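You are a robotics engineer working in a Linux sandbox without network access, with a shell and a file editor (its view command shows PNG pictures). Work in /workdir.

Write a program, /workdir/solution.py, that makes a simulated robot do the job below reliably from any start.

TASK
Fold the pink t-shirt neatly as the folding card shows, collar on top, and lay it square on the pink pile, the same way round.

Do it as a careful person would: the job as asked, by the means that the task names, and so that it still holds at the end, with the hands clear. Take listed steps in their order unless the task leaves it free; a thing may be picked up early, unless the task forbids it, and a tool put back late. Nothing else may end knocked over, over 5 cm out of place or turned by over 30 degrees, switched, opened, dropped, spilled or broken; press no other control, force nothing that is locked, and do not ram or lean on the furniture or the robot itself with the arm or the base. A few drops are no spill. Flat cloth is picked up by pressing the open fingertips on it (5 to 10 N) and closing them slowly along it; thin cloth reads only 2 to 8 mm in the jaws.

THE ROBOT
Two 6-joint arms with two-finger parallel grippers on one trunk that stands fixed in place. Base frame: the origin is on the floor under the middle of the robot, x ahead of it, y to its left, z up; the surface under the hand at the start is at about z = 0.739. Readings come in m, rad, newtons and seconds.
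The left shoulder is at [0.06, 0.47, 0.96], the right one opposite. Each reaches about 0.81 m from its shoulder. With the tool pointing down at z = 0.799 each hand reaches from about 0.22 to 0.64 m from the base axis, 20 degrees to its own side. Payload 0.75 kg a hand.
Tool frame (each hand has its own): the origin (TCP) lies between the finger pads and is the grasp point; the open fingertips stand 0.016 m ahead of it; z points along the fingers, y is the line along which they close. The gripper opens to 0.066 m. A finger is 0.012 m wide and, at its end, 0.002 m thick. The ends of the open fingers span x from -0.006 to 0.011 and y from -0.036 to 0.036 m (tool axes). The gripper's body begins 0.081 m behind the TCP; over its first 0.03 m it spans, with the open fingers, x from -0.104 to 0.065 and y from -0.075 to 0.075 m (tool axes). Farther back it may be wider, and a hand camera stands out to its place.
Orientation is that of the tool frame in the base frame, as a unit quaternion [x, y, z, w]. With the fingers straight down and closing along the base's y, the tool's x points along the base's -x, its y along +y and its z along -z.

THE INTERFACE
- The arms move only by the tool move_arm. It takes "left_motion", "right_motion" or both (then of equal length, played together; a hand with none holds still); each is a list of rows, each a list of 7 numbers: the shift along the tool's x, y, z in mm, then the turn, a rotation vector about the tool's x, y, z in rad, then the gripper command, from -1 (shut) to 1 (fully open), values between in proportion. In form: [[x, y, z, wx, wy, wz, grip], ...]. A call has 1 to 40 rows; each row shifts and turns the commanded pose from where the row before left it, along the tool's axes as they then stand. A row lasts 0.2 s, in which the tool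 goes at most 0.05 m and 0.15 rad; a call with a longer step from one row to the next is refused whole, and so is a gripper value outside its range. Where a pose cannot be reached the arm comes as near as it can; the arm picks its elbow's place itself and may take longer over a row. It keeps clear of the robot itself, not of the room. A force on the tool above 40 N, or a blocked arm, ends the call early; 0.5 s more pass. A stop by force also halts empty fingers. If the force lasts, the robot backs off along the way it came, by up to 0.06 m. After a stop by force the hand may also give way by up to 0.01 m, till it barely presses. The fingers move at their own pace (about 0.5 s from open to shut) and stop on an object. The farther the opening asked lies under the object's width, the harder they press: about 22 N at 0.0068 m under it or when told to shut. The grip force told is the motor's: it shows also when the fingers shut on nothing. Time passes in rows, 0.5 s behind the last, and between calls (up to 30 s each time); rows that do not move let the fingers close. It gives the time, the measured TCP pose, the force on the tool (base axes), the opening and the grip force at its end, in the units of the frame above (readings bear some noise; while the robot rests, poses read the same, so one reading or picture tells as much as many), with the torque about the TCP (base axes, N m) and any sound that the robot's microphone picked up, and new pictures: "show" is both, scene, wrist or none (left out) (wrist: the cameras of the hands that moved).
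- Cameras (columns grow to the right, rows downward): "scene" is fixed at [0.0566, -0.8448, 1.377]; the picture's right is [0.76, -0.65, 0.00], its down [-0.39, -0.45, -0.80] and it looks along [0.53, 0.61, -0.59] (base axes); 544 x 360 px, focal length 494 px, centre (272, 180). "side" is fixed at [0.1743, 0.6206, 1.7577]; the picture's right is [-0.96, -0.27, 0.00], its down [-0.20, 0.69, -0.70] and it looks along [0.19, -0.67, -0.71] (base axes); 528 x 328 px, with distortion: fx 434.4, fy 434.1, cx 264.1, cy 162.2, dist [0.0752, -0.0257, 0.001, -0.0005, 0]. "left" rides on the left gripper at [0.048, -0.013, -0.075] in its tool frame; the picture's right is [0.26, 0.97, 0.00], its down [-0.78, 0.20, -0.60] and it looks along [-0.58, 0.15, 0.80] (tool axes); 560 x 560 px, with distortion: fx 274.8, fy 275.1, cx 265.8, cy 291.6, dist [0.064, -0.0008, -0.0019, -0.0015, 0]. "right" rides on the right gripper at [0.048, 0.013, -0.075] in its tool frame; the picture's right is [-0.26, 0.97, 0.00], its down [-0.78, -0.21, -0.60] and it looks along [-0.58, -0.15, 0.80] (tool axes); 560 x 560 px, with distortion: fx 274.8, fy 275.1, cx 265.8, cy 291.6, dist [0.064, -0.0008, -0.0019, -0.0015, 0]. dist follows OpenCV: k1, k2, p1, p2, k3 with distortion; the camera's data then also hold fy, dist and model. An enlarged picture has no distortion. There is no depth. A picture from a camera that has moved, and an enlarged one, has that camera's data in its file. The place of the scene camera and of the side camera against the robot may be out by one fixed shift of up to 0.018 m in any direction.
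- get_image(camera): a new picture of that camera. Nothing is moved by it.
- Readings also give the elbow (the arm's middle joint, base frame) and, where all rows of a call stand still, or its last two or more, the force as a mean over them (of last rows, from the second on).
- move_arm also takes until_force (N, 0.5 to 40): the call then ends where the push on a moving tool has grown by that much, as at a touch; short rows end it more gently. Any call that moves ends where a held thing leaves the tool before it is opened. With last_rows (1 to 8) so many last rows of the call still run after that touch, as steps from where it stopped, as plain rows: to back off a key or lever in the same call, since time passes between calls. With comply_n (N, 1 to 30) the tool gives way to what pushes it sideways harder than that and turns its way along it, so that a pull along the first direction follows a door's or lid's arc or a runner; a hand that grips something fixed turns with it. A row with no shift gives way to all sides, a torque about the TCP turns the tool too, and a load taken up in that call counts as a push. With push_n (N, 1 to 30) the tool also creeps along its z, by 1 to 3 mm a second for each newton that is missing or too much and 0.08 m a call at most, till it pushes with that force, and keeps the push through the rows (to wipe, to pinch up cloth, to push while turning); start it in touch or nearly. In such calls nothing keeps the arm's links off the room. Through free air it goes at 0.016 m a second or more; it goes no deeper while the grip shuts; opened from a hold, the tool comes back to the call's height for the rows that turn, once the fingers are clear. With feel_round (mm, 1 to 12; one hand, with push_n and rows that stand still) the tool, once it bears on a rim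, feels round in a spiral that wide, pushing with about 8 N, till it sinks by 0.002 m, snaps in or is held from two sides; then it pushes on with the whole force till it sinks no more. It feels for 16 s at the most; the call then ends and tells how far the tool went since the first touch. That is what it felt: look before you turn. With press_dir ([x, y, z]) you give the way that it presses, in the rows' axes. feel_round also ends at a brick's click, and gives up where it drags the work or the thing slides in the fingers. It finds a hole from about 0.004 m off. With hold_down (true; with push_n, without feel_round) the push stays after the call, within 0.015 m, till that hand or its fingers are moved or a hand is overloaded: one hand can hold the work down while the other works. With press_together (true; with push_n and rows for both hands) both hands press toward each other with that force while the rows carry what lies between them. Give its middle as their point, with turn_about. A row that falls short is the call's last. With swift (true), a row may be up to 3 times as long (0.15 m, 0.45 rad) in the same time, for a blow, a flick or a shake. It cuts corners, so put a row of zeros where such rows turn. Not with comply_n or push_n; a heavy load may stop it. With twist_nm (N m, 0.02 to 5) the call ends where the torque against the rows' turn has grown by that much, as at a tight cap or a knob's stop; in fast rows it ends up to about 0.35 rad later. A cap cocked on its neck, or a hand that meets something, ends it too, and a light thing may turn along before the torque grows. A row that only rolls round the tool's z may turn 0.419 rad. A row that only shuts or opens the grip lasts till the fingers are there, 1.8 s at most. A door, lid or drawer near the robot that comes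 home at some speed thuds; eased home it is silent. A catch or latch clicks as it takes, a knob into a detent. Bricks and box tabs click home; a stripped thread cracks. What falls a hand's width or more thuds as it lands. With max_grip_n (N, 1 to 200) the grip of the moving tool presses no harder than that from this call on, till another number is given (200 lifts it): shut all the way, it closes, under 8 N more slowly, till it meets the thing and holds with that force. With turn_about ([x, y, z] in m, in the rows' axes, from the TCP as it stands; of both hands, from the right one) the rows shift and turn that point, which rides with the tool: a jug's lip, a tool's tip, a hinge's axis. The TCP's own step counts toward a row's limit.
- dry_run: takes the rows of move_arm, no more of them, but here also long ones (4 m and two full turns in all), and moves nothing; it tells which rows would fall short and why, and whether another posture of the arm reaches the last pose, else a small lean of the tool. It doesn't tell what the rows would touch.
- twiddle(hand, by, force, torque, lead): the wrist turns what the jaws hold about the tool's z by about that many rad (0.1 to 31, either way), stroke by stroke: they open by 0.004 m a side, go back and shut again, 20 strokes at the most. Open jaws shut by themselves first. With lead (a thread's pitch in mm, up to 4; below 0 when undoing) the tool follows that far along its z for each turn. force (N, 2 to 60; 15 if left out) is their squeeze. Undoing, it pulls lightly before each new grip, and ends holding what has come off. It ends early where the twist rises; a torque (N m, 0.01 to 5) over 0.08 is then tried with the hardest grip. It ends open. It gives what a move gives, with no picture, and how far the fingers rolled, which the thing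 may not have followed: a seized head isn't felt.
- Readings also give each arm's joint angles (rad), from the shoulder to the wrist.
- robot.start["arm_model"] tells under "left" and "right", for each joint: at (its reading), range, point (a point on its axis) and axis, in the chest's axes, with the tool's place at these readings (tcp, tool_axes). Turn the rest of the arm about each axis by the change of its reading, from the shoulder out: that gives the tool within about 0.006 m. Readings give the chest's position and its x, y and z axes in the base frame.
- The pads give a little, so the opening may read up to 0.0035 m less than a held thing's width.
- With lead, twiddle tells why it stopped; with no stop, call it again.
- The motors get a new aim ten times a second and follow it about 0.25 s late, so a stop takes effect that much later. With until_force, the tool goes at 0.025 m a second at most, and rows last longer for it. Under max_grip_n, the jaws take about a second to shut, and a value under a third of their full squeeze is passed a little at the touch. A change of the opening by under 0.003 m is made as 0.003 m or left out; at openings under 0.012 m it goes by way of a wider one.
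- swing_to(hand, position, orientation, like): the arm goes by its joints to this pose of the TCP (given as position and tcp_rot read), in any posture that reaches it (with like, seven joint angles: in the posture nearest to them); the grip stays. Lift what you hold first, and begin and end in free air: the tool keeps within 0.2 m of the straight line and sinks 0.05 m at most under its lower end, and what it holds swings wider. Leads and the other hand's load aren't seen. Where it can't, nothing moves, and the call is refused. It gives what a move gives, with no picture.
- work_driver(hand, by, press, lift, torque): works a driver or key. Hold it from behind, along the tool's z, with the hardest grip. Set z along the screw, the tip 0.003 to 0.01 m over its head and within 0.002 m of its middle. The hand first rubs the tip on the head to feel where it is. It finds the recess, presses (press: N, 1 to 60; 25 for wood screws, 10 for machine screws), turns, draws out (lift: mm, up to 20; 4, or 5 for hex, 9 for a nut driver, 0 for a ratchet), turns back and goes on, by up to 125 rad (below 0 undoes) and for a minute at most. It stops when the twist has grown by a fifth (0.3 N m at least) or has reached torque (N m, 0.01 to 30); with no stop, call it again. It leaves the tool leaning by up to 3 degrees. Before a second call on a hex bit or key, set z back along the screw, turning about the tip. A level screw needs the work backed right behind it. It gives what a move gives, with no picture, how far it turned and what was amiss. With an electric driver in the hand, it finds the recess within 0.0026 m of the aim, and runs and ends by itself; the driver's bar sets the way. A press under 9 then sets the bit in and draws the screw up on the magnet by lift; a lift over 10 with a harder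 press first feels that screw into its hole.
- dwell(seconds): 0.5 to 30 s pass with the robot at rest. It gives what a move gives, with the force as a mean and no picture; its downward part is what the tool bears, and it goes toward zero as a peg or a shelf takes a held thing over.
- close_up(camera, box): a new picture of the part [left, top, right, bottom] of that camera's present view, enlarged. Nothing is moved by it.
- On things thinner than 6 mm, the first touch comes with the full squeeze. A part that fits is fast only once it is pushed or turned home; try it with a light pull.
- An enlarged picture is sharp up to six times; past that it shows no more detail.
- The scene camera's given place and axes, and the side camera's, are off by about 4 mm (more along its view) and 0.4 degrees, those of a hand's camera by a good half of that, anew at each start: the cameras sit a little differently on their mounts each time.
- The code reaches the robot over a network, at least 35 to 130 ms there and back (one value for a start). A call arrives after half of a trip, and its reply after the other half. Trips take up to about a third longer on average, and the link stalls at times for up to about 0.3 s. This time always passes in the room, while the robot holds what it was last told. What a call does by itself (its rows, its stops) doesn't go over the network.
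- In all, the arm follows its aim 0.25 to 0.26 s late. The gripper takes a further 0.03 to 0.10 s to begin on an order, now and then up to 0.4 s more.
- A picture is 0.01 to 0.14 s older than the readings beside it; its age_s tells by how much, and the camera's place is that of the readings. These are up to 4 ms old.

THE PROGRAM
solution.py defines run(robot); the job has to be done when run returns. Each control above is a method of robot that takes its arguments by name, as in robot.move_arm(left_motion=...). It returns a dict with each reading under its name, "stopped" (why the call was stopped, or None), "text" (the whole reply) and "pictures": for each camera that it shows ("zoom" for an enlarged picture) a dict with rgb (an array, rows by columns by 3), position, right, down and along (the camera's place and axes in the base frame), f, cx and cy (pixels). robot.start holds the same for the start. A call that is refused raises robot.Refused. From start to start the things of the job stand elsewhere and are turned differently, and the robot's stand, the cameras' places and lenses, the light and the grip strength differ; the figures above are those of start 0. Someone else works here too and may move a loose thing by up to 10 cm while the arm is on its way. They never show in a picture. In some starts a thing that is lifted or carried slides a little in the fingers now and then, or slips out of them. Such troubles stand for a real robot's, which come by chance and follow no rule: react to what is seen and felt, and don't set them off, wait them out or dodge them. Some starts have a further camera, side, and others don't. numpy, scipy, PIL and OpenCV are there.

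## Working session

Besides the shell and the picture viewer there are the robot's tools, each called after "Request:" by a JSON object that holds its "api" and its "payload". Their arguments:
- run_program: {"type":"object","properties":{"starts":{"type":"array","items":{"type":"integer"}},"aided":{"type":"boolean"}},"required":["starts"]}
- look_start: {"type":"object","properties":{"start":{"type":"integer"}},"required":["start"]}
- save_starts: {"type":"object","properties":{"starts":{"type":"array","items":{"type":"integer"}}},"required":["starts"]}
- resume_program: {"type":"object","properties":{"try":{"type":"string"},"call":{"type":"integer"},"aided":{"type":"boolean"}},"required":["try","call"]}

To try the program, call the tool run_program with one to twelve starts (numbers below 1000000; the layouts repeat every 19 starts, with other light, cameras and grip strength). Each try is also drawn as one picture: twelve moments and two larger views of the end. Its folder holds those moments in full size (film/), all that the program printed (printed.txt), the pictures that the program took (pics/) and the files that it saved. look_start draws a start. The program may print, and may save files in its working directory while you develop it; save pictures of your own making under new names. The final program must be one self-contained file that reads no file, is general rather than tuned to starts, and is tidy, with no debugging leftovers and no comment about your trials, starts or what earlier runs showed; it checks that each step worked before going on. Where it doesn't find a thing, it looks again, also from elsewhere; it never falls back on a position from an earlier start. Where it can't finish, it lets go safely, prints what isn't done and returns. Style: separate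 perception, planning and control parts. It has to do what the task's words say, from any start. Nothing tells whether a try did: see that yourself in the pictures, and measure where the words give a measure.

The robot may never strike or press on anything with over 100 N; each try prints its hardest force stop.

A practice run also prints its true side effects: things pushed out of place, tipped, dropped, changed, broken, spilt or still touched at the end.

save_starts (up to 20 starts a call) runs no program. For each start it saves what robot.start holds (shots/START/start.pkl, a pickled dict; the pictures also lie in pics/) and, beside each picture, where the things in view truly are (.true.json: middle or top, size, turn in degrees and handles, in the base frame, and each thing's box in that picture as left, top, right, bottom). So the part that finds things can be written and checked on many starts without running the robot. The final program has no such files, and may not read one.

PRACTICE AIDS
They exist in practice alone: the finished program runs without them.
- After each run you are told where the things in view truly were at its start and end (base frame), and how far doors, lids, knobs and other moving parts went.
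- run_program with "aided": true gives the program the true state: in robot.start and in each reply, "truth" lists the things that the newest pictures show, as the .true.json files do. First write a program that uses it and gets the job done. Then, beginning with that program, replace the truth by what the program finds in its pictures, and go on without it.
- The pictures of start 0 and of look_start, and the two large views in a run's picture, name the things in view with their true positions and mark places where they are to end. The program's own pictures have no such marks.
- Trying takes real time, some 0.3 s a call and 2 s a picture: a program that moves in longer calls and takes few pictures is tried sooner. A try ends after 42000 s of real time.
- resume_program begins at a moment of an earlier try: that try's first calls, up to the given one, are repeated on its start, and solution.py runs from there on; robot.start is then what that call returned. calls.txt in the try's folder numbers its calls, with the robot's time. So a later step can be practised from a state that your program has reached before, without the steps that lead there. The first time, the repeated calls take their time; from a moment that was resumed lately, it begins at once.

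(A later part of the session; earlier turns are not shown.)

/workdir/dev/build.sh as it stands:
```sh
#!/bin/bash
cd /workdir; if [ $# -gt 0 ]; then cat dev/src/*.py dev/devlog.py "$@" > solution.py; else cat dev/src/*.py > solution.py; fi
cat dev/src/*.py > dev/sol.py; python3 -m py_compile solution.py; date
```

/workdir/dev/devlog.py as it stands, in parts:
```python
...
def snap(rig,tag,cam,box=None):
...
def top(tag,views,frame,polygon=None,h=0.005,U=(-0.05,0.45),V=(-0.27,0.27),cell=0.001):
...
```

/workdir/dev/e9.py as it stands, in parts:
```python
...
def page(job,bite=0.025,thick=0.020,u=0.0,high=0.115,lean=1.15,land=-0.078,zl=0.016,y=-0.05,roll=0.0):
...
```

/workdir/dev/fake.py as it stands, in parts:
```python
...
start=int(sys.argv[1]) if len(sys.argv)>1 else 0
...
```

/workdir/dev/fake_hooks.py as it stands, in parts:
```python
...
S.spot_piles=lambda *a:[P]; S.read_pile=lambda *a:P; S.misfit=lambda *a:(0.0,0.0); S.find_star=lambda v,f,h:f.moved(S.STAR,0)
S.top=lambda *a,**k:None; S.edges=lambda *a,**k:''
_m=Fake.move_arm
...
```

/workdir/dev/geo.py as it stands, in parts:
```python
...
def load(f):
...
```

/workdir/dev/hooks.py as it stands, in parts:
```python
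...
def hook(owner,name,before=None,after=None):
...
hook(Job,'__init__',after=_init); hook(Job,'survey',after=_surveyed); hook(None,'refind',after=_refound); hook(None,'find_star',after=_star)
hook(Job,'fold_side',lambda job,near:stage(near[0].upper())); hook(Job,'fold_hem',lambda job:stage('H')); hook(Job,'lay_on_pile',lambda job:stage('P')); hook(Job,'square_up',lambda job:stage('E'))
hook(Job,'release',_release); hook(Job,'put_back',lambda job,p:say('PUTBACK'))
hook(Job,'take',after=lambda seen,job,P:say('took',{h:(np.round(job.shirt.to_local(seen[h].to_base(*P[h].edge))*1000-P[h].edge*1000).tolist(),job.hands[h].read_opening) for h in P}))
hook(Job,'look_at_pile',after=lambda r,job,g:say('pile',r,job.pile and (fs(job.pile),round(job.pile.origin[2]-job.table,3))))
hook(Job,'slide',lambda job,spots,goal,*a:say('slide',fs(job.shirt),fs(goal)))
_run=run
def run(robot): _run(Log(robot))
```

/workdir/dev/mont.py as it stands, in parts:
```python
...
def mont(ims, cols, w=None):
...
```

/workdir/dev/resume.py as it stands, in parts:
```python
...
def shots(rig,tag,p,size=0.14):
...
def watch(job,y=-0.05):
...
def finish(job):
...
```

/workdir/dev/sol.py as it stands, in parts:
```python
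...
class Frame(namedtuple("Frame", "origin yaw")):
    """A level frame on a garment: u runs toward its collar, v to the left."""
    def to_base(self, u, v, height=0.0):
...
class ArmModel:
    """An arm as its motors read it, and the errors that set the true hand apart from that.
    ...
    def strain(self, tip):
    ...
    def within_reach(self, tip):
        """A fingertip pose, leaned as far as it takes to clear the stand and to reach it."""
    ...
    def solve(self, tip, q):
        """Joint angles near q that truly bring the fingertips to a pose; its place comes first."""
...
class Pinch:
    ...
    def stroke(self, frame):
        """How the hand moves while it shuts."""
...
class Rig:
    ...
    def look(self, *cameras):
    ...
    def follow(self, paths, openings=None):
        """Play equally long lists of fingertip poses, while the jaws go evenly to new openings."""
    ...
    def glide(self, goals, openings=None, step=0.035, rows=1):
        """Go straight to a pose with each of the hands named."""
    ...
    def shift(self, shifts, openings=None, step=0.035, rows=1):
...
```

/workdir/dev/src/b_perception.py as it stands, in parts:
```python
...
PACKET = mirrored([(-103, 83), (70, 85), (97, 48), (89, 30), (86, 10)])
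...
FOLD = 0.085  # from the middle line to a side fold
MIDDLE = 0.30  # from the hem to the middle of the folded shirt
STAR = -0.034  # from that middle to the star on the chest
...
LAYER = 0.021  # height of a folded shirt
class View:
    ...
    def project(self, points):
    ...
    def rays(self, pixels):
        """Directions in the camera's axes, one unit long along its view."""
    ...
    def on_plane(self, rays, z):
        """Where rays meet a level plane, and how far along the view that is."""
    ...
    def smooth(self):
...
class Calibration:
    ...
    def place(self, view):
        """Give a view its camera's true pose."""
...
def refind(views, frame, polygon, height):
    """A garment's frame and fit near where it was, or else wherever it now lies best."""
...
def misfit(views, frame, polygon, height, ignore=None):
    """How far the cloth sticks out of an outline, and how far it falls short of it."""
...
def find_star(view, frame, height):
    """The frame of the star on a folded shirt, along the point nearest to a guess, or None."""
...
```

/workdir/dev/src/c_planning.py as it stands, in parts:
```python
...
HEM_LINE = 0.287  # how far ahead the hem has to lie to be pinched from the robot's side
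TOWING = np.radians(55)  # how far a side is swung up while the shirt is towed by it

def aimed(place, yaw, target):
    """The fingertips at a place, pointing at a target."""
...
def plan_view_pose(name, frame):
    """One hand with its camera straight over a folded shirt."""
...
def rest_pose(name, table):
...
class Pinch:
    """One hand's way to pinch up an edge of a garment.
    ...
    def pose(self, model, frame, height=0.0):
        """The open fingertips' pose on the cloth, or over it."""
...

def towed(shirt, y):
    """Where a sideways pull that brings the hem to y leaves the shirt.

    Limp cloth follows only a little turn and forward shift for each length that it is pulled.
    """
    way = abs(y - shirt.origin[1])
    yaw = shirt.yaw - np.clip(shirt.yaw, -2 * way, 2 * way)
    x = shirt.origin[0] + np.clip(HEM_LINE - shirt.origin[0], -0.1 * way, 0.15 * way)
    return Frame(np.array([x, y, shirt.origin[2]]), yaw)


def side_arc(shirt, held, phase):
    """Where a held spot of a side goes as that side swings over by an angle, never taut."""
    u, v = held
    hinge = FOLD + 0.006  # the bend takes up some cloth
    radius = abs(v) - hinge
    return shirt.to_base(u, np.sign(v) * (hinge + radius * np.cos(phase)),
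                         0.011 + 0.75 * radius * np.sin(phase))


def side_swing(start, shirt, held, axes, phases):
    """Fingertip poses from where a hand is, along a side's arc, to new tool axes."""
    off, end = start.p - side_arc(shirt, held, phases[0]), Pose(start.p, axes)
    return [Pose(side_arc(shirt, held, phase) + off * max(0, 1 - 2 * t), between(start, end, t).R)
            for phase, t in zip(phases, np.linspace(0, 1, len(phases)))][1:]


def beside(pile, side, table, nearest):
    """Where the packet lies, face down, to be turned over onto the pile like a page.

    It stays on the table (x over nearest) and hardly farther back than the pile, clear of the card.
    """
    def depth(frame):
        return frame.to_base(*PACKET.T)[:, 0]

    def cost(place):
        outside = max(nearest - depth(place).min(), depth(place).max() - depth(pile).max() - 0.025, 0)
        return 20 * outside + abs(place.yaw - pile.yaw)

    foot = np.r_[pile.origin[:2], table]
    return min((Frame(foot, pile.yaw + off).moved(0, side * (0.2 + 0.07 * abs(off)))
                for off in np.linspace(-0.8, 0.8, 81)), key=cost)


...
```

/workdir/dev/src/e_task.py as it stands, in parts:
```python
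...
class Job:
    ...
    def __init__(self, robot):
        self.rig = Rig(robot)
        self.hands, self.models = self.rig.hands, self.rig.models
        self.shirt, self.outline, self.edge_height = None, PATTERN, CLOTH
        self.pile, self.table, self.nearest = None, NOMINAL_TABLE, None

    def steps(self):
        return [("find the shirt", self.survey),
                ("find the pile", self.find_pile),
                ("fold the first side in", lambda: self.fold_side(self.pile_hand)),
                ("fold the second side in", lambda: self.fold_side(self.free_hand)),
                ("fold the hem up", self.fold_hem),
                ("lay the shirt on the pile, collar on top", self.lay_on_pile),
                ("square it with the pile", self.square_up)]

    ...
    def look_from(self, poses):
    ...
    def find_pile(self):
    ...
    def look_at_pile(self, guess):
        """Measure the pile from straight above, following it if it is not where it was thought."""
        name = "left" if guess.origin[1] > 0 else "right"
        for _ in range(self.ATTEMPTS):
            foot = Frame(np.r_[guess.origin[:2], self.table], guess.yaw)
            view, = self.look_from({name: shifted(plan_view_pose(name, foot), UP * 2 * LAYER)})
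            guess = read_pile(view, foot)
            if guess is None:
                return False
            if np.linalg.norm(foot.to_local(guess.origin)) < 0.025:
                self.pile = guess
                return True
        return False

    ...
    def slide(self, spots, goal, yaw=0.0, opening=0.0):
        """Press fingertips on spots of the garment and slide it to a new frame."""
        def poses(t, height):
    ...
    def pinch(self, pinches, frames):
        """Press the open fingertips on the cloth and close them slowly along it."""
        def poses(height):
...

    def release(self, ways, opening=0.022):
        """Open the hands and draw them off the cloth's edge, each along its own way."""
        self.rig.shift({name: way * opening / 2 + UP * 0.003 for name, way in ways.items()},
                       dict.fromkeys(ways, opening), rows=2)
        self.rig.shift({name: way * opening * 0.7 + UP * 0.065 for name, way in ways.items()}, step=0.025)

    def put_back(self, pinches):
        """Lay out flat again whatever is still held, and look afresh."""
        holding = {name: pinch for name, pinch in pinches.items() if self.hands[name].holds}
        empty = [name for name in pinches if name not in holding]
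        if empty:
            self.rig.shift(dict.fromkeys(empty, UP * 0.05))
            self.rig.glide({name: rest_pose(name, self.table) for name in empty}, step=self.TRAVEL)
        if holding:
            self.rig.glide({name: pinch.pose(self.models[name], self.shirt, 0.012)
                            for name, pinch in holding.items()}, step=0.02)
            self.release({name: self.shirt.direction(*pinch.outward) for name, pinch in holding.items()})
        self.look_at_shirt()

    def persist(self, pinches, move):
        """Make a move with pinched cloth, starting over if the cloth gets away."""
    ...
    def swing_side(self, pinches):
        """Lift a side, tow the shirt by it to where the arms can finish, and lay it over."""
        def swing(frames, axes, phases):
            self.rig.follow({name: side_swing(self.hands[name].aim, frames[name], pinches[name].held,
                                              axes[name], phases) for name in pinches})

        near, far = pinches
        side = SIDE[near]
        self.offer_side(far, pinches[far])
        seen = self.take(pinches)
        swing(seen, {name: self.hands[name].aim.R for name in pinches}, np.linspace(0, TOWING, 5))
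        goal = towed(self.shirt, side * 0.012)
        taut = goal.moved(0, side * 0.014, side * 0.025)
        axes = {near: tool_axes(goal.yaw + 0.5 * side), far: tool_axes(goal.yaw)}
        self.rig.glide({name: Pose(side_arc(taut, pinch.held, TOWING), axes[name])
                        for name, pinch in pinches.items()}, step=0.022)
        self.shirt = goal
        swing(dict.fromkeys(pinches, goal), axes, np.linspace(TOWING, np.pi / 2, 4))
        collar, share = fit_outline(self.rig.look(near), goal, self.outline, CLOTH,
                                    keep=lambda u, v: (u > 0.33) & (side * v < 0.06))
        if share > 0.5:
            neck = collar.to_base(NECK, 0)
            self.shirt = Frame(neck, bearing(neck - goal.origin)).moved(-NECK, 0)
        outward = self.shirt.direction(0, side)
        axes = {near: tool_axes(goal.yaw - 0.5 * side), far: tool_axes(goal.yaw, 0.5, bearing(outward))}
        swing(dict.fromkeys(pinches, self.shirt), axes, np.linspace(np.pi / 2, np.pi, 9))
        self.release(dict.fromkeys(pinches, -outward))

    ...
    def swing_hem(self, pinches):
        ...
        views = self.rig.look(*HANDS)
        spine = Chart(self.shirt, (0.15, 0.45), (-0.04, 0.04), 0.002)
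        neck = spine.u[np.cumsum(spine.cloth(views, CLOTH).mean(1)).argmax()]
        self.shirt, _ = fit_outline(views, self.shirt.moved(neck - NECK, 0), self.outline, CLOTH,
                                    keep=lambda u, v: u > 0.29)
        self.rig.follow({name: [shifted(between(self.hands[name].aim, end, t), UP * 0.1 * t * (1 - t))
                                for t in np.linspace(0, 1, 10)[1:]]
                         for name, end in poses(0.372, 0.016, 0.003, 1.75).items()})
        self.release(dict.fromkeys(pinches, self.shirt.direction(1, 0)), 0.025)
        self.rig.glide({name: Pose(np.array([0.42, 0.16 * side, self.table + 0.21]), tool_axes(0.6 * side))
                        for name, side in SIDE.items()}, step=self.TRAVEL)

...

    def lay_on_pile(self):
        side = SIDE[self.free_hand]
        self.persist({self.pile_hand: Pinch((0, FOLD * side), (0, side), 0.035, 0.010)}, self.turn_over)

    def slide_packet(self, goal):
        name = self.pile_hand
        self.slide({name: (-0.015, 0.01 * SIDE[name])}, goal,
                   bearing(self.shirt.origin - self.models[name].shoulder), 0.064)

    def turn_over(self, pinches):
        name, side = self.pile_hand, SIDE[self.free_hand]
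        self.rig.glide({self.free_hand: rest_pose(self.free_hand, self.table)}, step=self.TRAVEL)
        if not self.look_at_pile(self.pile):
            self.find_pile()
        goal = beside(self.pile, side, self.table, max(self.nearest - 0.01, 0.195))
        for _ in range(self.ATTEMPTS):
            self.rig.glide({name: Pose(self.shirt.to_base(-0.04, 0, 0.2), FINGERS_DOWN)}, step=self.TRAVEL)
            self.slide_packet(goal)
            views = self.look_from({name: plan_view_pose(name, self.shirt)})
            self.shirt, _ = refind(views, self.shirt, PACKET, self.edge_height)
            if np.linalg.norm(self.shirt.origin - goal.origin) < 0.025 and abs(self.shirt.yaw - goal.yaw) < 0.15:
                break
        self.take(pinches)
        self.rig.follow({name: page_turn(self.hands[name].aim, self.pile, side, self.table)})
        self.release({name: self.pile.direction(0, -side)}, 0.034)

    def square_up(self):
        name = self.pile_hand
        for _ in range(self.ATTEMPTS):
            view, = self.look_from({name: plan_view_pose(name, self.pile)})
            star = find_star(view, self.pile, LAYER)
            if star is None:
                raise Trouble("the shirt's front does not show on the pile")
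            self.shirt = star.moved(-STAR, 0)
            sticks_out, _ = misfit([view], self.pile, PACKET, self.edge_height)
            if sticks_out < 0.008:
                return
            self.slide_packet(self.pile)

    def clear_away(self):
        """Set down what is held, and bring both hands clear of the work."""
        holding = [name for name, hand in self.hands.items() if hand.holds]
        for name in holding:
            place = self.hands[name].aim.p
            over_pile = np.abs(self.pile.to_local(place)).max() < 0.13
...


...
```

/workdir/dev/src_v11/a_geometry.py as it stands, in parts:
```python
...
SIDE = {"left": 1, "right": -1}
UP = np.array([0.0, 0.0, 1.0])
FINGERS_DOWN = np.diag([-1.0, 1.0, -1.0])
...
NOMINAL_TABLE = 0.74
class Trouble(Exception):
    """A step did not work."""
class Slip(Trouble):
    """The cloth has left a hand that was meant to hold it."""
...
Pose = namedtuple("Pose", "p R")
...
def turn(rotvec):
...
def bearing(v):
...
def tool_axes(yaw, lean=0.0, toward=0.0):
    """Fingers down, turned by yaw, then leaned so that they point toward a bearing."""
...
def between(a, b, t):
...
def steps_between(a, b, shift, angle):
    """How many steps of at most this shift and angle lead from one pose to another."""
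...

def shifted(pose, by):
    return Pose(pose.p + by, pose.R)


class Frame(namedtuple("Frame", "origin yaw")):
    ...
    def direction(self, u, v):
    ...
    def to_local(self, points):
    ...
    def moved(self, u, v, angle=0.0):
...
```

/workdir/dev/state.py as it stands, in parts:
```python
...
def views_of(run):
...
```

Request:
{"api": "resume_program", "payload": {"try": "015_start15", "call": 140, "aided": true}}

```text
start 15: the program ran to its end; ended at 225 s after 25 calls; force stops 0; side effects: none; picture: runs/016_start15/film.png
truly, at the start (base frame, m): pink t-shirt middle [0.415, -0.084, 0.736], its own corners (two of the hem, then the upper outer ends) [[0.203, -0.225, 0.736], [0.217, 0.076, 0.736], [0.527, 0.141, 0.737], [0.505, -0.319, 0.737]], the middle of its top edge [0.595, -0.092, 0.736], 100% lying open; folded pink t-shirt middle [0.409, -0.549, 0.764], turned -123.0 degrees; folded pink t-shirt middle [0.41, -0.544, 0.744], turned -125.0 degrees
truly, at the end (base frame, m): pink t-shirt middle [0.396, -0.536, 0.787], its own corners (two of the hem, then the upper outer ends) [[0.511, -0.535, 0.786], [0.452, -0.612, 0.786], [0.442, -0.509, 0.784], [0.403, -0.577, 0.792]], the middle of its top edge [0.486, -0.578, 0.783], 28% lying open; folded pink t-shirt middle [0.409, -0.549, 0.764], turned -123.0 degrees; folded pink t-shirt middle [0.41, -0.544, 0.744], turned -125.0 degrees; folding card middle [0.776, -0.556, 0.867], turned -92.0 degrees
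page(R('015',7),u=0.012,high=0.135)
[23] clos 0s t=None scene
E1 star [-11.  10.] 8.2 [18. 14.]
E1 true [[-96, -81], [68, -74], [61, 101], [-106, 78]] ([[78, 67], [70, -29], [6, 52], [10, -27], [80, 18]], 38)
[24] clos 0s t=None scene
[25] clos 0s t=None left
```

Request:
{"api": "resume_program", "payload": {"try": "015_start15", "call": 140, "aided": true}}

```text
start 15: the program ran to its end; ended at 225 s after 25 calls; force stops 0; side effects: none; picture: runs/017_start15/film.png
truly, at the start (base frame, m): pink t-shirt middle [0.415, -0.084, 0.736], its own corners (two of the hem, then the upper outer ends) [[0.203, -0.225, 0.736], [0.217, 0.076, 0.736], [0.527, 0.141, 0.737], [0.505, -0.319, 0.737]], the middle of its top edge [0.595, -0.092, 0.736], 100% lying open; folded pink t-shirt middle [0.409, -0.549, 0.764], turned -123.0 degrees; folded pink t-shirt middle [0.41, -0.544, 0.744], turned -125.0 degrees
truly, at the end (base frame, m): pink t-shirt middle [0.388, -0.542, 0.788], its own corners (two of the hem, then the upper outer ends) [[0.506, -0.536, 0.787], [0.449, -0.601, 0.788], [0.433, -0.513, 0.786], [0.394, -0.583, 0.799]], the middle of its top edge [0.478, -0.579, 0.784], 28% lying open; folded pink t-shirt middle [0.409, -0.549, 0.764], turned -123.0 degrees; folded pink t-shirt middle [0.41, -0.544, 0.744], turned -125.0 degrees; folding card middle [0.776, -0.556, 0.867], turned -92.0 degrees
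page(R('015',7),u=0.012,high=0.115,bite=0.02,thick=0.024,land=-0.085)
[23] clos 0s t=None scene
E1 star [-14.   1.] 11.0 [18. 12.]
E1 true [[-92, -97], [77, -62], [65, 93], [-111, 63]] ([[74, 64], [62, -22], [1, 43], [6, -37], [74, 12]], 42)
[24] clos 0s t=None scene
[25] clos 0s t=None left
```

```bash
cd /workdir; python3 dev/mm.py 016,017 5 360 Ka Kb Kbl Endl E1
```

```text
(no output)
```

View /tmp/m.png

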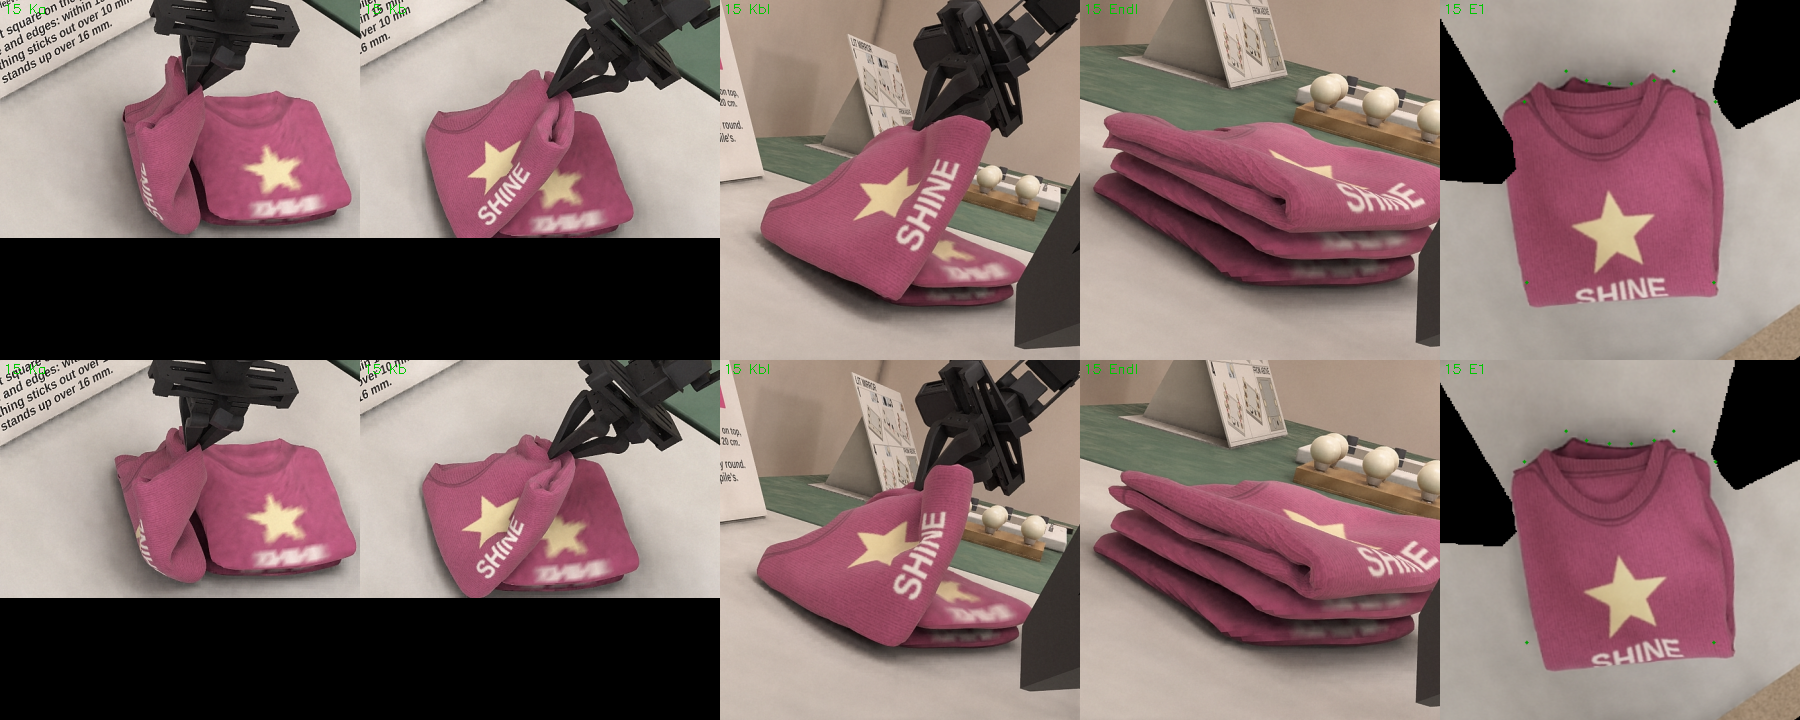

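```bash
cd /workdir && python3 - <<'E'
p='dev/src/b_perception.py'; s=open(p).read()
s+='''

def room_behind(views, pile, table):
    """How far ahead the table is clear around a pile: up to the nearest print, which is the card's."""
    marks = []
    for view in views:
        grey = view.smooth.mean(-1)
        paper = cv2.morphologyEx(grey, cv2.MORPH_CLOSE, np.ones((9, 9)))
        solid = view.cloth | ndimage.binary_opening(view.dark, iterations=4)
        ink = (grey < 0.75 * paper) & ~ndimage.binary_dilation(solid, np.ones((3, 3)), iterations=14)
        marks.append(view.on_plane(view.rays(np.argwhere(ink)[:, ::-1]), table)[0])
    ahead, aside, _ = (np.vstack(marks) - pile.origin).T
    ahead = np.sort(ahead[(ahead > 0.12) & (np.abs(aside) < 0.3)])
    return pile.origin[0] + (ahead[30] if len(ahead) > 30 else 0.14)
'''
open(p,'w').write(s)
E
dev/build.sh dev/hooks.py; cat > /tmp/c.py <<'E'
import sys; sys.path.insert(0,'/workdir/dev')
from state import *
import glob
C=pickle.load(open('dev/cards.pkl','rb'))
for run in sorted(glob.glob('runs/011*')+glob.glob('runs/008*')):
    run=run[5:]; s=int(run.split('start')[1]); vs=views_of(run); c=C[s]['folding card']; p=C[s]['folded pink t-shirt']; z=c['foot_top_z'][0]
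    T=[t for t in load(f'runs/{run}/log.pkl')[0][2]['truth'] if 'foot_top_z' in t]; z=min(t['foot_top_z'][0] for t in T)+0.003
    pile=Frame(np.r_[p['centre'][:2],z+.04],np.radians(p['yaw']+90)); cf=Frame(np.r_[c['centre'][:2],z],np.radians(c['yaw']+90))
    foot=cf.to_base(np.full(50,-.0965),np.linspace(-.21,.21,50)); foot=foot[np.abs(foot[:,1]-pile.origin[1])<.3]
    use=[v for v in vs if v.camera=='right' and v.n>18][:3]
    print(run,[round((room_behind([v],pile,z)-foot[:,0].min())*1000) for v in use],round((room_behind(use,pile,z)-foot[:,0].min())*1000),round((foot[-1,0]-foot[:,0].min())*1000))
E
python3 /tmp/c.py
```

```text
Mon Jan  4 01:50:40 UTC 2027
008_start0 [59, 65, 51] 51 66
008_start1 [36, -42, 32] -42 0
008_start11 [20, 31, 20] 19 0
008_start12 [26, 37, 25] 24 0
008_start13 [24, 26, 23] 22 13
008_start17 [35, 38, 30] 30 21
008_start2 [56, 52, 50] 49 42
008_start3 [-68, -70, 28] -73 0
008_start4 [25, 29, 25] 24 0
008_start5 [64, -5, 65] -5 73
008_start6 [23, -12, 26] -15 0
008_start8 [39, 47, 37] 34 0
011_start1 [34, -42, 31] -42 0
011_start12 [27, 36, 25] 24 0
011_start13 [25, 26, 24] 23 13
011_start15 [38, -104, 36] -104 15
011_start16 [59, -73, 53] -73 58
011_start17 [34, 38, 30] 30 21
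011_start18 [66, 71, 69] 64 80
011_start2 [58, 52, 51] 50 42
011_start3 [-68, -45, 29] -68 0
011_start4 [23, 28, 24] 23 0
011_start5 [65, 65, 60] 56 73
011_start7 [26, 32, 23] 23 0
```

```bash
cd /workdir && cat > /tmp/c2.py <<'E'
import sys; sys.path.insert(0,'/workdir/dev')
from state import *
from mont import mont
ims=[]
for run,k in (('011_start15',1),('011_start3',0),('011_start15',2)):
    view=[v for v in views_of(run) if v.camera=='right' and v.n>18][k]
    grey = view.smooth.mean(-1)
    paper = cv2.morphologyEx(grey, cv2.MORPH_CLOSE, np.ones((9, 9)))
    solid = view.cloth | ndimage.binary_opening(view.dark, iterations=4)
    ink = (grey < 0.75 * paper) & ~ndimage.binary_dilation(solid, np.ones((3, 3)), iterations=14)
    im=view.rgb.copy(); im[ink]=(0,255,0); ims.append(im[::-1,::-1,::-1])
cv2.imwrite('/tmp/m.png',mont(ims,3))
E
python3 /tmp/c2.py
```

```text
(no output)
```

View /tmp/m.png

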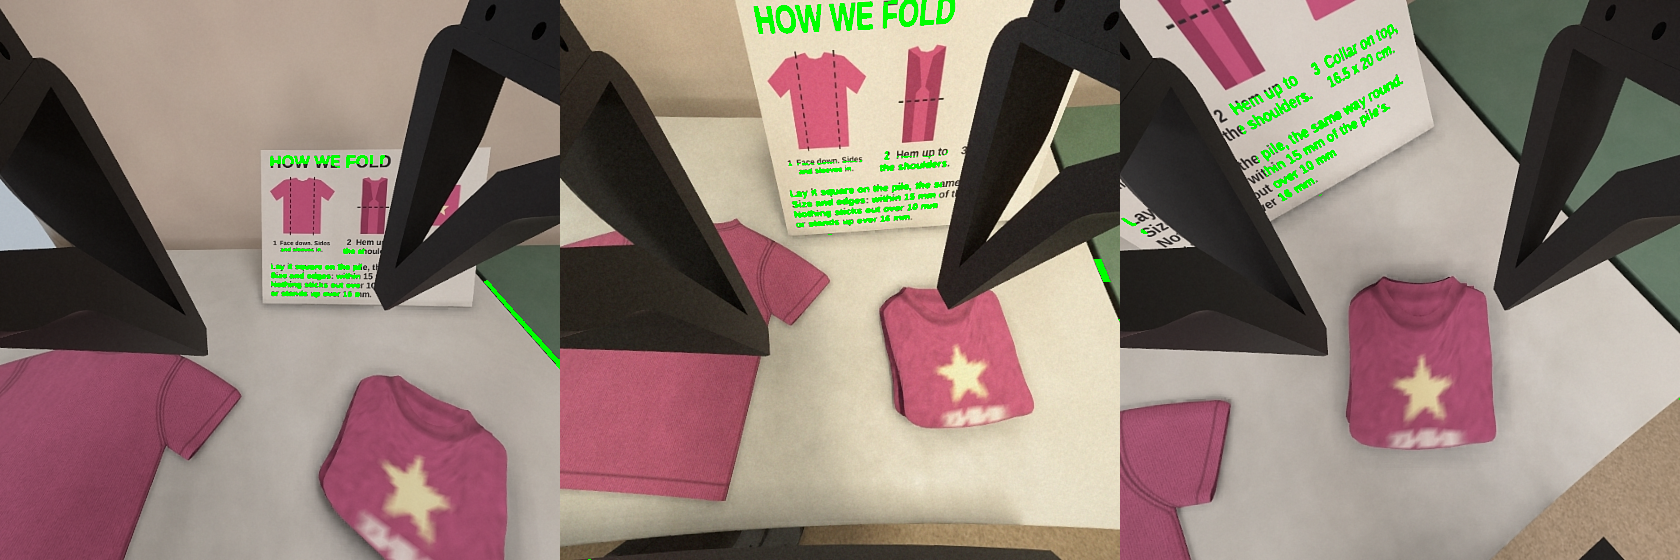

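```bash
cd /workdir && python3 - <<'E'
def sub(p,*pairs):
    p='dev/src/'+p; s=open(p).read()
    for a,b in pairs:
        if isinstance(a,tuple): i=s.index(a[0]); j=s.index(a[1],i) if a[1] else len(s); s=s[:i]+b+s[j:]
        else: assert a in s,a; s=s.replace(a,b)
    open(p,'w').write(s)
sub('a_geometry.py',('def shifted(pose, by):','''def through(poses, shift):
    """Steps from the first pose through all the others."""
    return [between(a, b, t) for a, b in zip(poses, poses[1:])
            for t in np.linspace(0, 1, steps_between(a, b, shift, 0.12) + 1)[1:]]


def shifted(pose, by):'''))
sub('b_perception.py',(('def room_behind',None),'''def room_behind(view, pile, table):
    """How far ahead the table is clear on a pile's inner side: to the card, known by its print."""
    grey = view.smooth.mean(-1)
    paper = cv2.morphologyEx(grey, cv2.MORPH_CLOSE, np.ones((9, 9)))
    solid = view.cloth | ndimage.binary_opening(view.dark, iterations=4)
    ink = (grey < 0.75 * paper) & ~ndimage.binary_dilation(solid, np.ones((3, 3)), iterations=14)
    ahead, aside, _ = (view.on_plane(view.rays(np.argwhere(ink)[:, ::-1]), table)[0] - pile.origin).T
    ahead = np.sort(ahead[(ahead > 0.12) & (np.abs(aside + 0.1 * np.sign(pile.origin[1])) < 0.2)])
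    return pile.origin[0] + (ahead[30] - 0.035 if len(ahead) > 30 else 0.14)
'''))
sub('c_planning.py',
('''def towed(''','''def packet_pinch(side):
    return Pinch((0.006, FOLD * side), (0, side), 0.023, 0.022)


def towed('''),
(('    hinge = FOLD + 0.006','\n\ndef side_swing'),'''    hinge = FOLD + np.interp(u, [0, MIDDLE], [0.004, 0.011])  # the bend takes up some cloth
    radius = abs(v) - hinge
    return shirt.to_base(u, np.sign(v) * (hinge + radius * np.cos(phase)),
                         0.011 + 0.003 * phase + 0.72 * radius * np.sin(phase))
'''),
(('def beside(',None),'''def beside(pile, side, table, nearest, farthest):
    """Where the packet lies, face down, to be turned over onto the pile like a page.

    It is as nearly parallel to the pile as the room between the table's edge and the card allows.
    """
    def cost(place):
        depth = place.to_base(*np.vstack([PACKET, (NOSE, 0.16 * side)]).T)[:, 0]
        return 20 * max(nearest - depth.min(), depth.max() - farthest, 0) + abs(place.yaw - pile.yaw)

    foot = Frame(np.r_[pile.origin[:2], table], pile.yaw)
    return min((foot.moved(0, 0, off).moved(0, side * (0.196 + 0.07 * abs(off)))
                for off in np.linspace(-0.8, 0.8, 81)), key=cost)


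def page_turn(start, pinch, packet, pile, farthest):
    """Fingertip poses that stand the packet up against the pile and draw it over on top.

    Its lower edge never hangs free, or the side would drop open. The fingers roll over with it, as
    far as the card lets the gripper, so that its two halves stay in line.
    """
    def axes(frame, lean):
        return (turn(frame.direction(side, 0) * (pinch.tilt + lean))
                @ turn(UP * (frame.yaw - packet.yaw)) @ start.R)

    u, side = pinch.edge[0], pinch.outward[1]
    lean = max((lean for lean in np.linspace(0.5, 1.15, 14)
                if pile.to_base(NOSE, -side * (FOLD + 0.12 * np.sin(lean)))[0] < farthest), default=0.5)
    return through([start,
                    Pose(packet.to_base(u, 0.04 * side, 0.05), start.R),
                    Pose(packet.to_base(u, -0.03 * side, 0.112), axes(packet, -0.2)),
                    Pose(packet.to_base(u, -0.10 * side, 0.128), axes(packet, 0.2)),
                    Pose(pile.to_base(u, 0.01 * side, 0.096), axes(pile, 0.65 * lean)),
                    Pose(pile.to_base(u, -0.06 * side, 0.046), axes(pile, lean)),
                    Pose(pile.to_base(u, -FOLD * side, 0.016), axes(pile, lean))], 0.022)


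'''),
('TOWING = ','NOSE = 0.08  # room on the table that the gripper\'s body needs ahead of the fingers, by the sloping card\nTOWING = '))
sub('e_task.py',
('self.pile, self.table, self.nearest = None, NOMINAL_TABLE, None','self.pile, self.table, self.nearest, self.farthest = None, NOMINAL_TABLE, None, None'),
('                self.pile = guess\n','                self.pile, self.farthest = guess, room_behind(view, guess, self.table)\n'),
('("square it with the pile", self.square_up)','("have it neat and square with the pile", self.inspect)'),
(('    def release(','    def put_back'),'''    def release(self, ways, opening=0.022):
        """Open the hands, draw them off the cloth's edge, each along its own way, and lift them."""
        self.rig.shift({name: 0.25 * way + UP * 0.003 for name, way in ways.items()},
                       dict.fromkeys(ways, opening), rows=2)
        self.rig.follow({name: [shifted(self.hands[name].aim, way * part + UP * lift) for part, lift
                                in [(0.25, 0), (0.5, 0), (0.75, 0), (0.8, 0.025), (0.8, 0.06)]]
                         for name, way in ways.items()})

'''),
('self.release({name: self.shirt.direction(*pinch.outward) for name, pinch in holding.items()})','self.release({name: self.shirt.direction(*0.03 * pinch.outward) for name, pinch in holding.items()})'),
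('far: tool_axes(goal.yaw, 0.5, bearing(outward))}','far: tool_axes(goal.yaw, 0.65, bearing(outward))}'),
('self.release(dict.fromkeys(pinches, -outward))','self.release(dict.fromkeys(pinches, 0.018 * (UP - outward)), 0.018)'),
('self.release(dict.fromkeys(pinches, self.shirt.direction(1, 0)), 0.025)','self.release(dict.fromkeys(pinches, self.shirt.direction(0.036, 0) + UP * 0.02), 0.025)'),
(('    def lay_on_pile','    def clear_away'),'''    def lay_on_pile(self):
        self.persist({self.pile_hand: packet_pinch(SIDE[self.free_hand])}, self.turn_over)

    def bring_beside_pile(self):
        name, side = self.pile_hand, SIDE[self.free_hand]
        for attempt in range(self.ATTEMPTS + 1):
            if not self.look_at_pile(self.pile):
                self.find_pile()
            goal = beside(self.pile, side, self.table, max(self.nearest - 0.02, 0.19), self.farthest)
            slack = 1 + attempt / 2
            if (np.linalg.norm(self.shirt.origin - goal.origin) < 0.011 * slack
                    and abs(self.shirt.yaw - goal.yaw) < 0.05 * slack):
                return
            self.rig.glide({name: Pose(self.shirt.to_base(-0.04, 0, 0.2), FINGERS_DOWN)}, step=self.TRAVEL)
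            self.slide({name: (-0.015, -0.01 * side)}, goal,
                       bearing(self.shirt.origin - self.models[name].shoulder), 0.064)
            views = self.look_from({name: plan_view_pose(name, self.shirt)})
            self.shirt, _ = refind(views, self.shirt, PACKET, self.edge_height)
        raise Trouble("the folded shirt does not come to lie beside the pile")

    def turn_over(self, pinches):
        name = self.pile_hand
        self.rig.glide({self.free_hand: rest_pose(self.free_hand, self.table)}, step=self.TRAVEL)
        self.bring_beside_pile()
        self.rig.glide({name: pinches[name].pose(self.models[name], self.shirt, 0.05)}, step=self.TRAVEL)
        self.pinch(pinches, {name: self.shirt})
        if not self.hands[name].holds:
            raise Slip("the fingers do not catch the cloth")
        self.rig.follow({name: page_turn(self.hands[name].aim, pinches[name], self.shirt, self.pile,
                                         self.farthest)})
        self.release({name: self.pile.direction(0, 0.05 * SIDE[name]) + UP * 0.016}, 0.03)

    def inspect(self):
        view, = self.look_from({self.pile_hand: plan_view_pose(self.pile_hand, self.pile)})
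        star = find_star(view, self.pile, LAYER)
        if star is None:
            raise Trouble("the shirt's front does not show on the pile")
        off = np.abs(self.pile.to_local(star.to_base(-STAR, 0))).max()
        sticks_out, _ = misfit([view], self.pile, PACKET, self.edge_height)
        if max(off, sticks_out) > 0.025:
            raise Trouble(f"the shirt is {1000 * max(off, sticks_out):.0f} mm off the pile's edges")

'''))
s=open('dev/hooks.py').read().replace("hook(Job,'square_up'","hook(Job,'inspect'").replace("round(job.pile.origin[2]-job.table,3))","round(job.pile.origin[2]-job.table,3),round(job.farthest,3))")
s=s.replace("_run=run\n","""def _inspected(job):
    rig,pile=job.rig,job.pile
    rig.glide({'left':aimed(np.array([0.33,max(pile.origin[1]+0.42,-0.05),job.table+0.13]),-1.3,pile.origin+[0,0.1,0])},step=0.045)
    v=rig.look('left')[0]; c=v.project(pile.origin); r=0.11*v.matrix[0,0]/np.linalg.norm(pile.origin-v.pose.p)
    snap(rig,'El','left',np.clip([c[0]-1.3*r,c[1]-r,c[0]+1.3*r,c[1]+r],0,560))
hook(Job,'inspect',_inspected)
_run=run
""")
open('dev/hooks.py','w').write(s)
E
dev/build.sh dev/hooks.py; sed -i 's/^S.top=lambda/S.room_behind=lambda v,p,t:pickle.load(open("\/workdir\/dev\/cards.pkl","rb"))[start%19]["folding card"]["centre"][0]-0.11\nS.top=lambda/' dev/fake_hooks.py; for s in 1 2 11 12 15 16; do echo "-- $s"; python3 dev/fake.py $s 2>&1 | grep -v "^call [67] " | tail -12; grep "^slide" /tmp/fake_start$s/dev.txt | tail -1; done
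```

```text
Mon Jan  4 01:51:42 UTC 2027
-- 1
call 87 right row 19 miss 0.0026 [ 0.14  0.18  2.28 -2.05  0.01  3.04]
call 87 right row 20 miss 0.0 [ 0.03  0.25  2.44 -0.42 -0.51  1.33]
call 90 left row 12 miss 0.0001 [ 0.98  0.29  2.07  1.43  0.07 -1.72]
Done: the shirt is folded and lies square on the pile.
call 92 left row 0 miss 0.0 [ 0.98  0.24  2.05  0.91  0.09 -1.2 ]
clock 188.2 moves 93
slide (513,0,0.0) (547,-181,-13.3)
-- 2
Done: the shirt is folded and lies square on the pile.
clock 185.8 moves 97
slide (526,12,0.0) (321,-320,1.9)
-- 11
Done: the shirt is folded and lies square on the pile.
clock 172.2 moves 89
slide (483,0,0.0) (315,-133,16.1)
-- 12
call 76 right row 13 miss 0.0 [ 0.72  0.08  2.4  -2.2   0.27  2.99]
call 76 right row 18 miss 0.0 [ 0.39  0.03  2.52 -0.51 -0.23  1.35]
Done: the shirt is folded and lies square on the pile.
clock 169.2 moves 82
slide (546,12,0.0) (402,-90,1.0)
-- 15
Done: the shirt is folded and lies square on the pile.
clock 183.4 moves 93
slide (495,12,0.0) (513,-381,-31.9)
-- 16
Done: the shirt is folded and lies square on the pile.
clock 182.4 moves 95
slide (554,12,0.0) (370,-340,25.0)
```

```bash
cd /workdir && cat > dev/e9.py <<'E'
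def page(job,bite=0.023,thick=0.022,u=0.006,lean=0.0,twist=0.0,y=-0.05):
    rig,pile,pk=job.rig,job.pile,job.shirt; H=job.hands['right']; watch(job,y)
    P=Pinch((u,FOLD),(0,1),bite,thick,0,lean)
    rig.glide({'right':P.pose(H.model,pk,0.05)},step=0.045); job.pinch({'right':P},{'right':pk}); shots(rig,'K0',H.aim.p,0.07); print(H.aim.R[:,2],H.read_opening)
    path=page_turn(H.aim,P,pk,pile,1.0); n=len(path)
    path=[Pose(p.p,p.R@turn([0,twist*min(1,3*i/n),0])) for i,p in enumerate(path)]
    rig.follow({'right':path[:n-12]}); shots(rig,'Ka',H.aim.p-UP*0.06)
    rig.follow({'right':path[n-12:n-6]}); shots(rig,'Kb',H.aim.p-UP*0.05)
    rig.follow({'right':path[n-6:]}); shots(rig,'Kc',pile.to_base(0,0,0.02),0.12)
    job.release({'right':pile.direction(0,-0.05)+UP*0.016},0.03)
    finish(job)
E
cat > dev/queue.txt <<'E'
18 page(R('015',7),thick=0.006)
19 page(R('015',7),thick=0.008,lean=-0.5,twist=0.25)
E
dev/build.sh dev/hooks.py dev/e9.py dev/resume.py
```

```text
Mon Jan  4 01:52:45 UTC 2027
```

Request:
{"api": "resume_program", "payload": {"try": "015_start15", "call": 140, "aided": true}}

```text
start 15: the program ran to its end; ended at 225 s after 28 calls; force stops 0; side effects: none; picture: runs/018_start15/film.png
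truly, at the start (base frame, m): pink t-shirt middle [0.415, -0.084, 0.736], its own corners (two of the hem, then the upper outer ends) [[0.203, -0.225, 0.736], [0.217, 0.076, 0.736], [0.527, 0.141, 0.737], [0.505, -0.319, 0.737]], the middle of its top edge [0.595, -0.092, 0.736], 100% lying open; folded pink t-shirt middle [0.409, -0.549, 0.764], turned -123.0 degrees; folded pink t-shirt middle [0.41, -0.544, 0.744], turned -125.0 degrees
truly, at the end (base frame, m): pink t-shirt middle [0.403, -0.541, 0.788], its own corners (two of the hem, then the upper outer ends) [[0.515, -0.552, 0.786], [0.446, -0.635, 0.782], [0.454, -0.514, 0.784], [0.407, -0.58, 0.786]], the middle of its top edge [0.486, -0.595, 0.782], 29% lying open; folded pink t-shirt middle [0.409, -0.549, 0.764], turned -123.0 degrees; folded pink t-shirt middle [0.41, -0.544, 0.744], turned -125.0 degrees; folding card middle [0.776, -0.556, 0.867], turned -92.0 degrees
page(R('015',7),thick=0.006)
[-0.0906 -0.1605 -0.9829] 0.0038
[26] clos 0s t=None scene
E1 star [0. 7.] 0.6 [13. 22.]
E1 true [[-94, -75], [74, -82], [89, 80], [-91, 84]] ([[91, 55], [78, -52], [19, 54], [15, -27], [90, 3]], 42)
[27] clos 0s t=None scene
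[28] clos 0s t=None left
```

Request:
{"api": "resume_program", "payload": {"try": "015_start15", "call": 140, "aided": true}}

```text
start 15: the program ran to its end; ended at 223 s after 25 calls; force stops 0; side effects: none; picture: runs/019_start15/film.png
truly, at the start (base frame, m): pink t-shirt middle [0.415, -0.084, 0.736], its own corners (two of the hem, then the upper outer ends) [[0.203, -0.225, 0.736], [0.217, 0.076, 0.736], [0.527, 0.141, 0.737], [0.505, -0.319, 0.737]], the middle of its top edge [0.595, -0.092, 0.736], 100% lying open; folded pink t-shirt middle [0.409, -0.549, 0.764], turned -123.0 degrees; folded pink t-shirt middle [0.41, -0.544, 0.744], turned -125.0 degrees
truly, at the end (base frame, m): pink t-shirt middle [0.397, -0.541, 0.787], its own corners (two of the hem, then the upper outer ends) [[0.513, -0.545, 0.787], [0.449, -0.63, 0.785], [0.444, -0.514, 0.784], [0.403, -0.583, 0.79]], the middle of its top edge [0.483, -0.586, 0.781], 29% lying open; folded pink t-shirt middle [0.409, -0.549, 0.764], turned -123.0 degrees; folded pink t-shirt middle [0.41, -0.544, 0.744], turned -125.0 degrees; folding card middle [0.776, -0.556, 0.867], turned -92.0 degrees
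page(R('015',7),thick=0.008,lean=-0.5,twist=0.25)
[ 0.3129 -0.421  -0.8514] 0.0062
[23] clos 0s t=None scene
E1 star [-8.  6.] 6.9 [13. 16.]
E1 true [[-91, -87], [83, -67], [71, 90], [-101, 74]] ([[85, 60], [78, -46], [10, 48], [13, -32], [82, 9]], 38)
[24] clos 0s t=None scene
[25] clos 0s t=None left
```

```bash
cd /workdir; python3 dev/mm.py 018,019 5 360 Ka Kb Kc Endl E1
```

```text
(no output)
```

View /tmp/m.png

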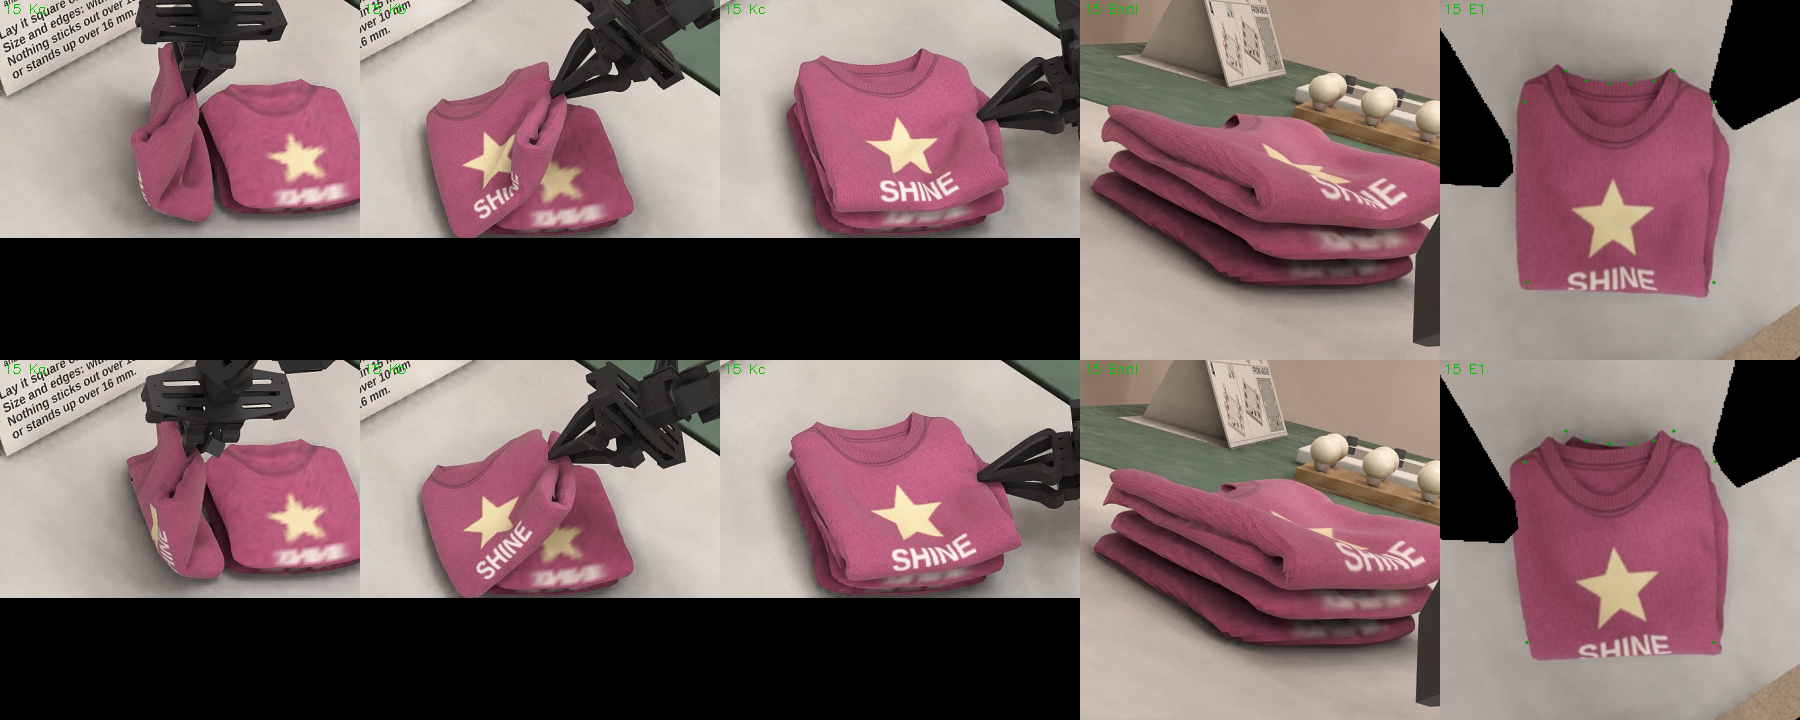

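```bash
cd /workdir && cat > /tmp/k.py <<'E'
import sys; sys.path.insert(0,'/workdir/dev')
from sol import *
import pickle
C=pickle.load(open('dev/cards.pkl','rb'))
for s in range(19):
    st=pickle.load(open(f'shots/{s}/start.pkl','rb')); m=ArmModel(st,'right'); p=C[s]['folded pink t-shirt']; c=C[s]['folding card']
    pile=Frame(np.r_[p['centre'][:2],0.782],np.radians(p['yaw']+90)).moved(0.004,0.003)
    for far in ([c['centre'][0]-0.105] if s!=1 else [0.675,0.66,0.645,0.63]):
        g=beside(pile,1,0.74,0.19,far); P=Pinch((0.006,FOLD),(0,1),0.026,0.010); a=P.pose(m,g); out=[]
        lean=np.arcsin(a.R[:,2]@g.direction(1,0))
        for roll in (1.0,-1):
            q=m.solve(m.within_reach(a),np.array(st['right_joint angles'])[m.used]); Q=[]
            for w in page_turn(shifted(a,P.stroke(g)),P,g,pile,roll if roll<0 else far): q=m.solve(m.within_reach(w),q); Q.append(q)
            Q=np.array(Q); out.append((round(Q[:,4].min(),2),round(np.abs(Q[:,3]).max(),2),round(np.abs(np.diff(Q,axis=0)).max(),2),round(float(np.arctan2(w.R[:,2]@pile.direction(0,1),-w.R[2,2])),2)))
        print(s,f'mis {np.degrees(g.yaw-pile.yaw):.0f} lean {lean:.2f} strain {m.strain(a)*1000:.0f}',np.array(out).tolist())
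E
python3 /tmp/k.py
```

```text
0 mis 0 lean 0.04 strain 0 [[0.81, 1.15, 0.22, 1.15], [0.8, 0.73, 0.15, 0.5]]
1 mis 5 lean 0.80 strain 0 [[-1.25, 2.21, 1.73, 1.15], [0.24, 2.4, 0.44, 0.5]]
1 mis 7 lean 0.72 strain 0 [[-1.2, 2.25, 1.71, 1.15], [0.13, 2.43, 0.63, 0.5]]
1 mis 10 lean 0.60 strain 0 [[-1.14, 1.4, 1.22, 1.15], [-0.38, 1.04, 0.76, 0.5]]
1 mis 13 lean 0.52 strain 0 [[0.19, 2.03, 0.74, 1.15], [0.16, 1.96, 0.65, 0.5]]
2 mis 0 lean -0.00 strain 0 [[0.87, 0.65, 0.21, 1.15], [0.87, 0.42, 0.21, 0.5]]
3 mis 0 lean -0.00 strain 0 [[0.86, 0.67, 0.19, 1.15], [0.86, 0.4, 0.19, 0.5]]
4 mis 1 lean -0.00 strain 0 [[0.93, 0.96, 0.19, 1.15], [0.95, 0.59, 0.17, 0.5]]
5 mis 3 lean 0.34 strain 0 [[0.28, 1.81, 0.57, 1.15], [0.3, 1.62, 0.44, 0.5]]
6 mis 0 lean 0.00 strain 0 [[0.91, 0.92, 0.21, 1.15], [0.91, 0.58, 0.18, 0.5]]
7 mis 0 lean 0.00 strain 0 [[0.87, 0.69, 0.19, 1.15], [0.87, 0.4, 0.19, 0.5]]
8 mis 0 lean 0.28 strain 0 [[0.47, 1.52, 0.38, 1.15], [0.49, 1.17, 0.25, 0.5]]
9 mis 0 lean -0.00 strain 0 [[0.96, 0.93, 0.19, 1.15], [0.97, 0.56, 0.16, 0.5]]
10 mis 0 lean -0.00 strain 0 [[0.93, 0.89, 0.2, 1.15], [0.93, 0.56, 0.18, 0.5]]
11 mis -14 lean -0.00 strain 0 [[0.95, 0.75, 0.23, 1.1], [0.95, 0.46, 0.17, 0.5]]
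12 mis 0 lean 0.34 strain 0 [[0.41, 1.58, 0.42, 1.15], [0.44, 1.27, 0.27, 0.5]]
13 mis 0 lean -0.00 strain 0 [[0.85, 0.92, 0.23, 1.15], [0.86, 0.62, 0.19, 0.5]]
14 mis 0 lean -0.00 strain 0 [[0.95, 0.74, 0.18, 1.15], [0.95, 0.45, 0.18, 0.5]]
15 mis 1 lean 0.00 strain 0 [[0.91, 1.06, 0.2, 1.15], [0.9, 0.65, 0.15, 0.5]]
16 mis 0 lean -0.00 strain 0 [[0.76, 0.71, 0.23, 1.15], [0.76, 0.39, 0.19, 0.5]]
17 mis 0 lean 0.28 strain 0 [[0.43, 1.57, 0.42, 1.15], [0.45, 1.25, 0.28, 0.5]]
18 mis 0 lean -0.00 strain 0 [[0.93, 0.74, 0.17, 1.15], [0.93, 0.42, 0.17, 0.5]]
```

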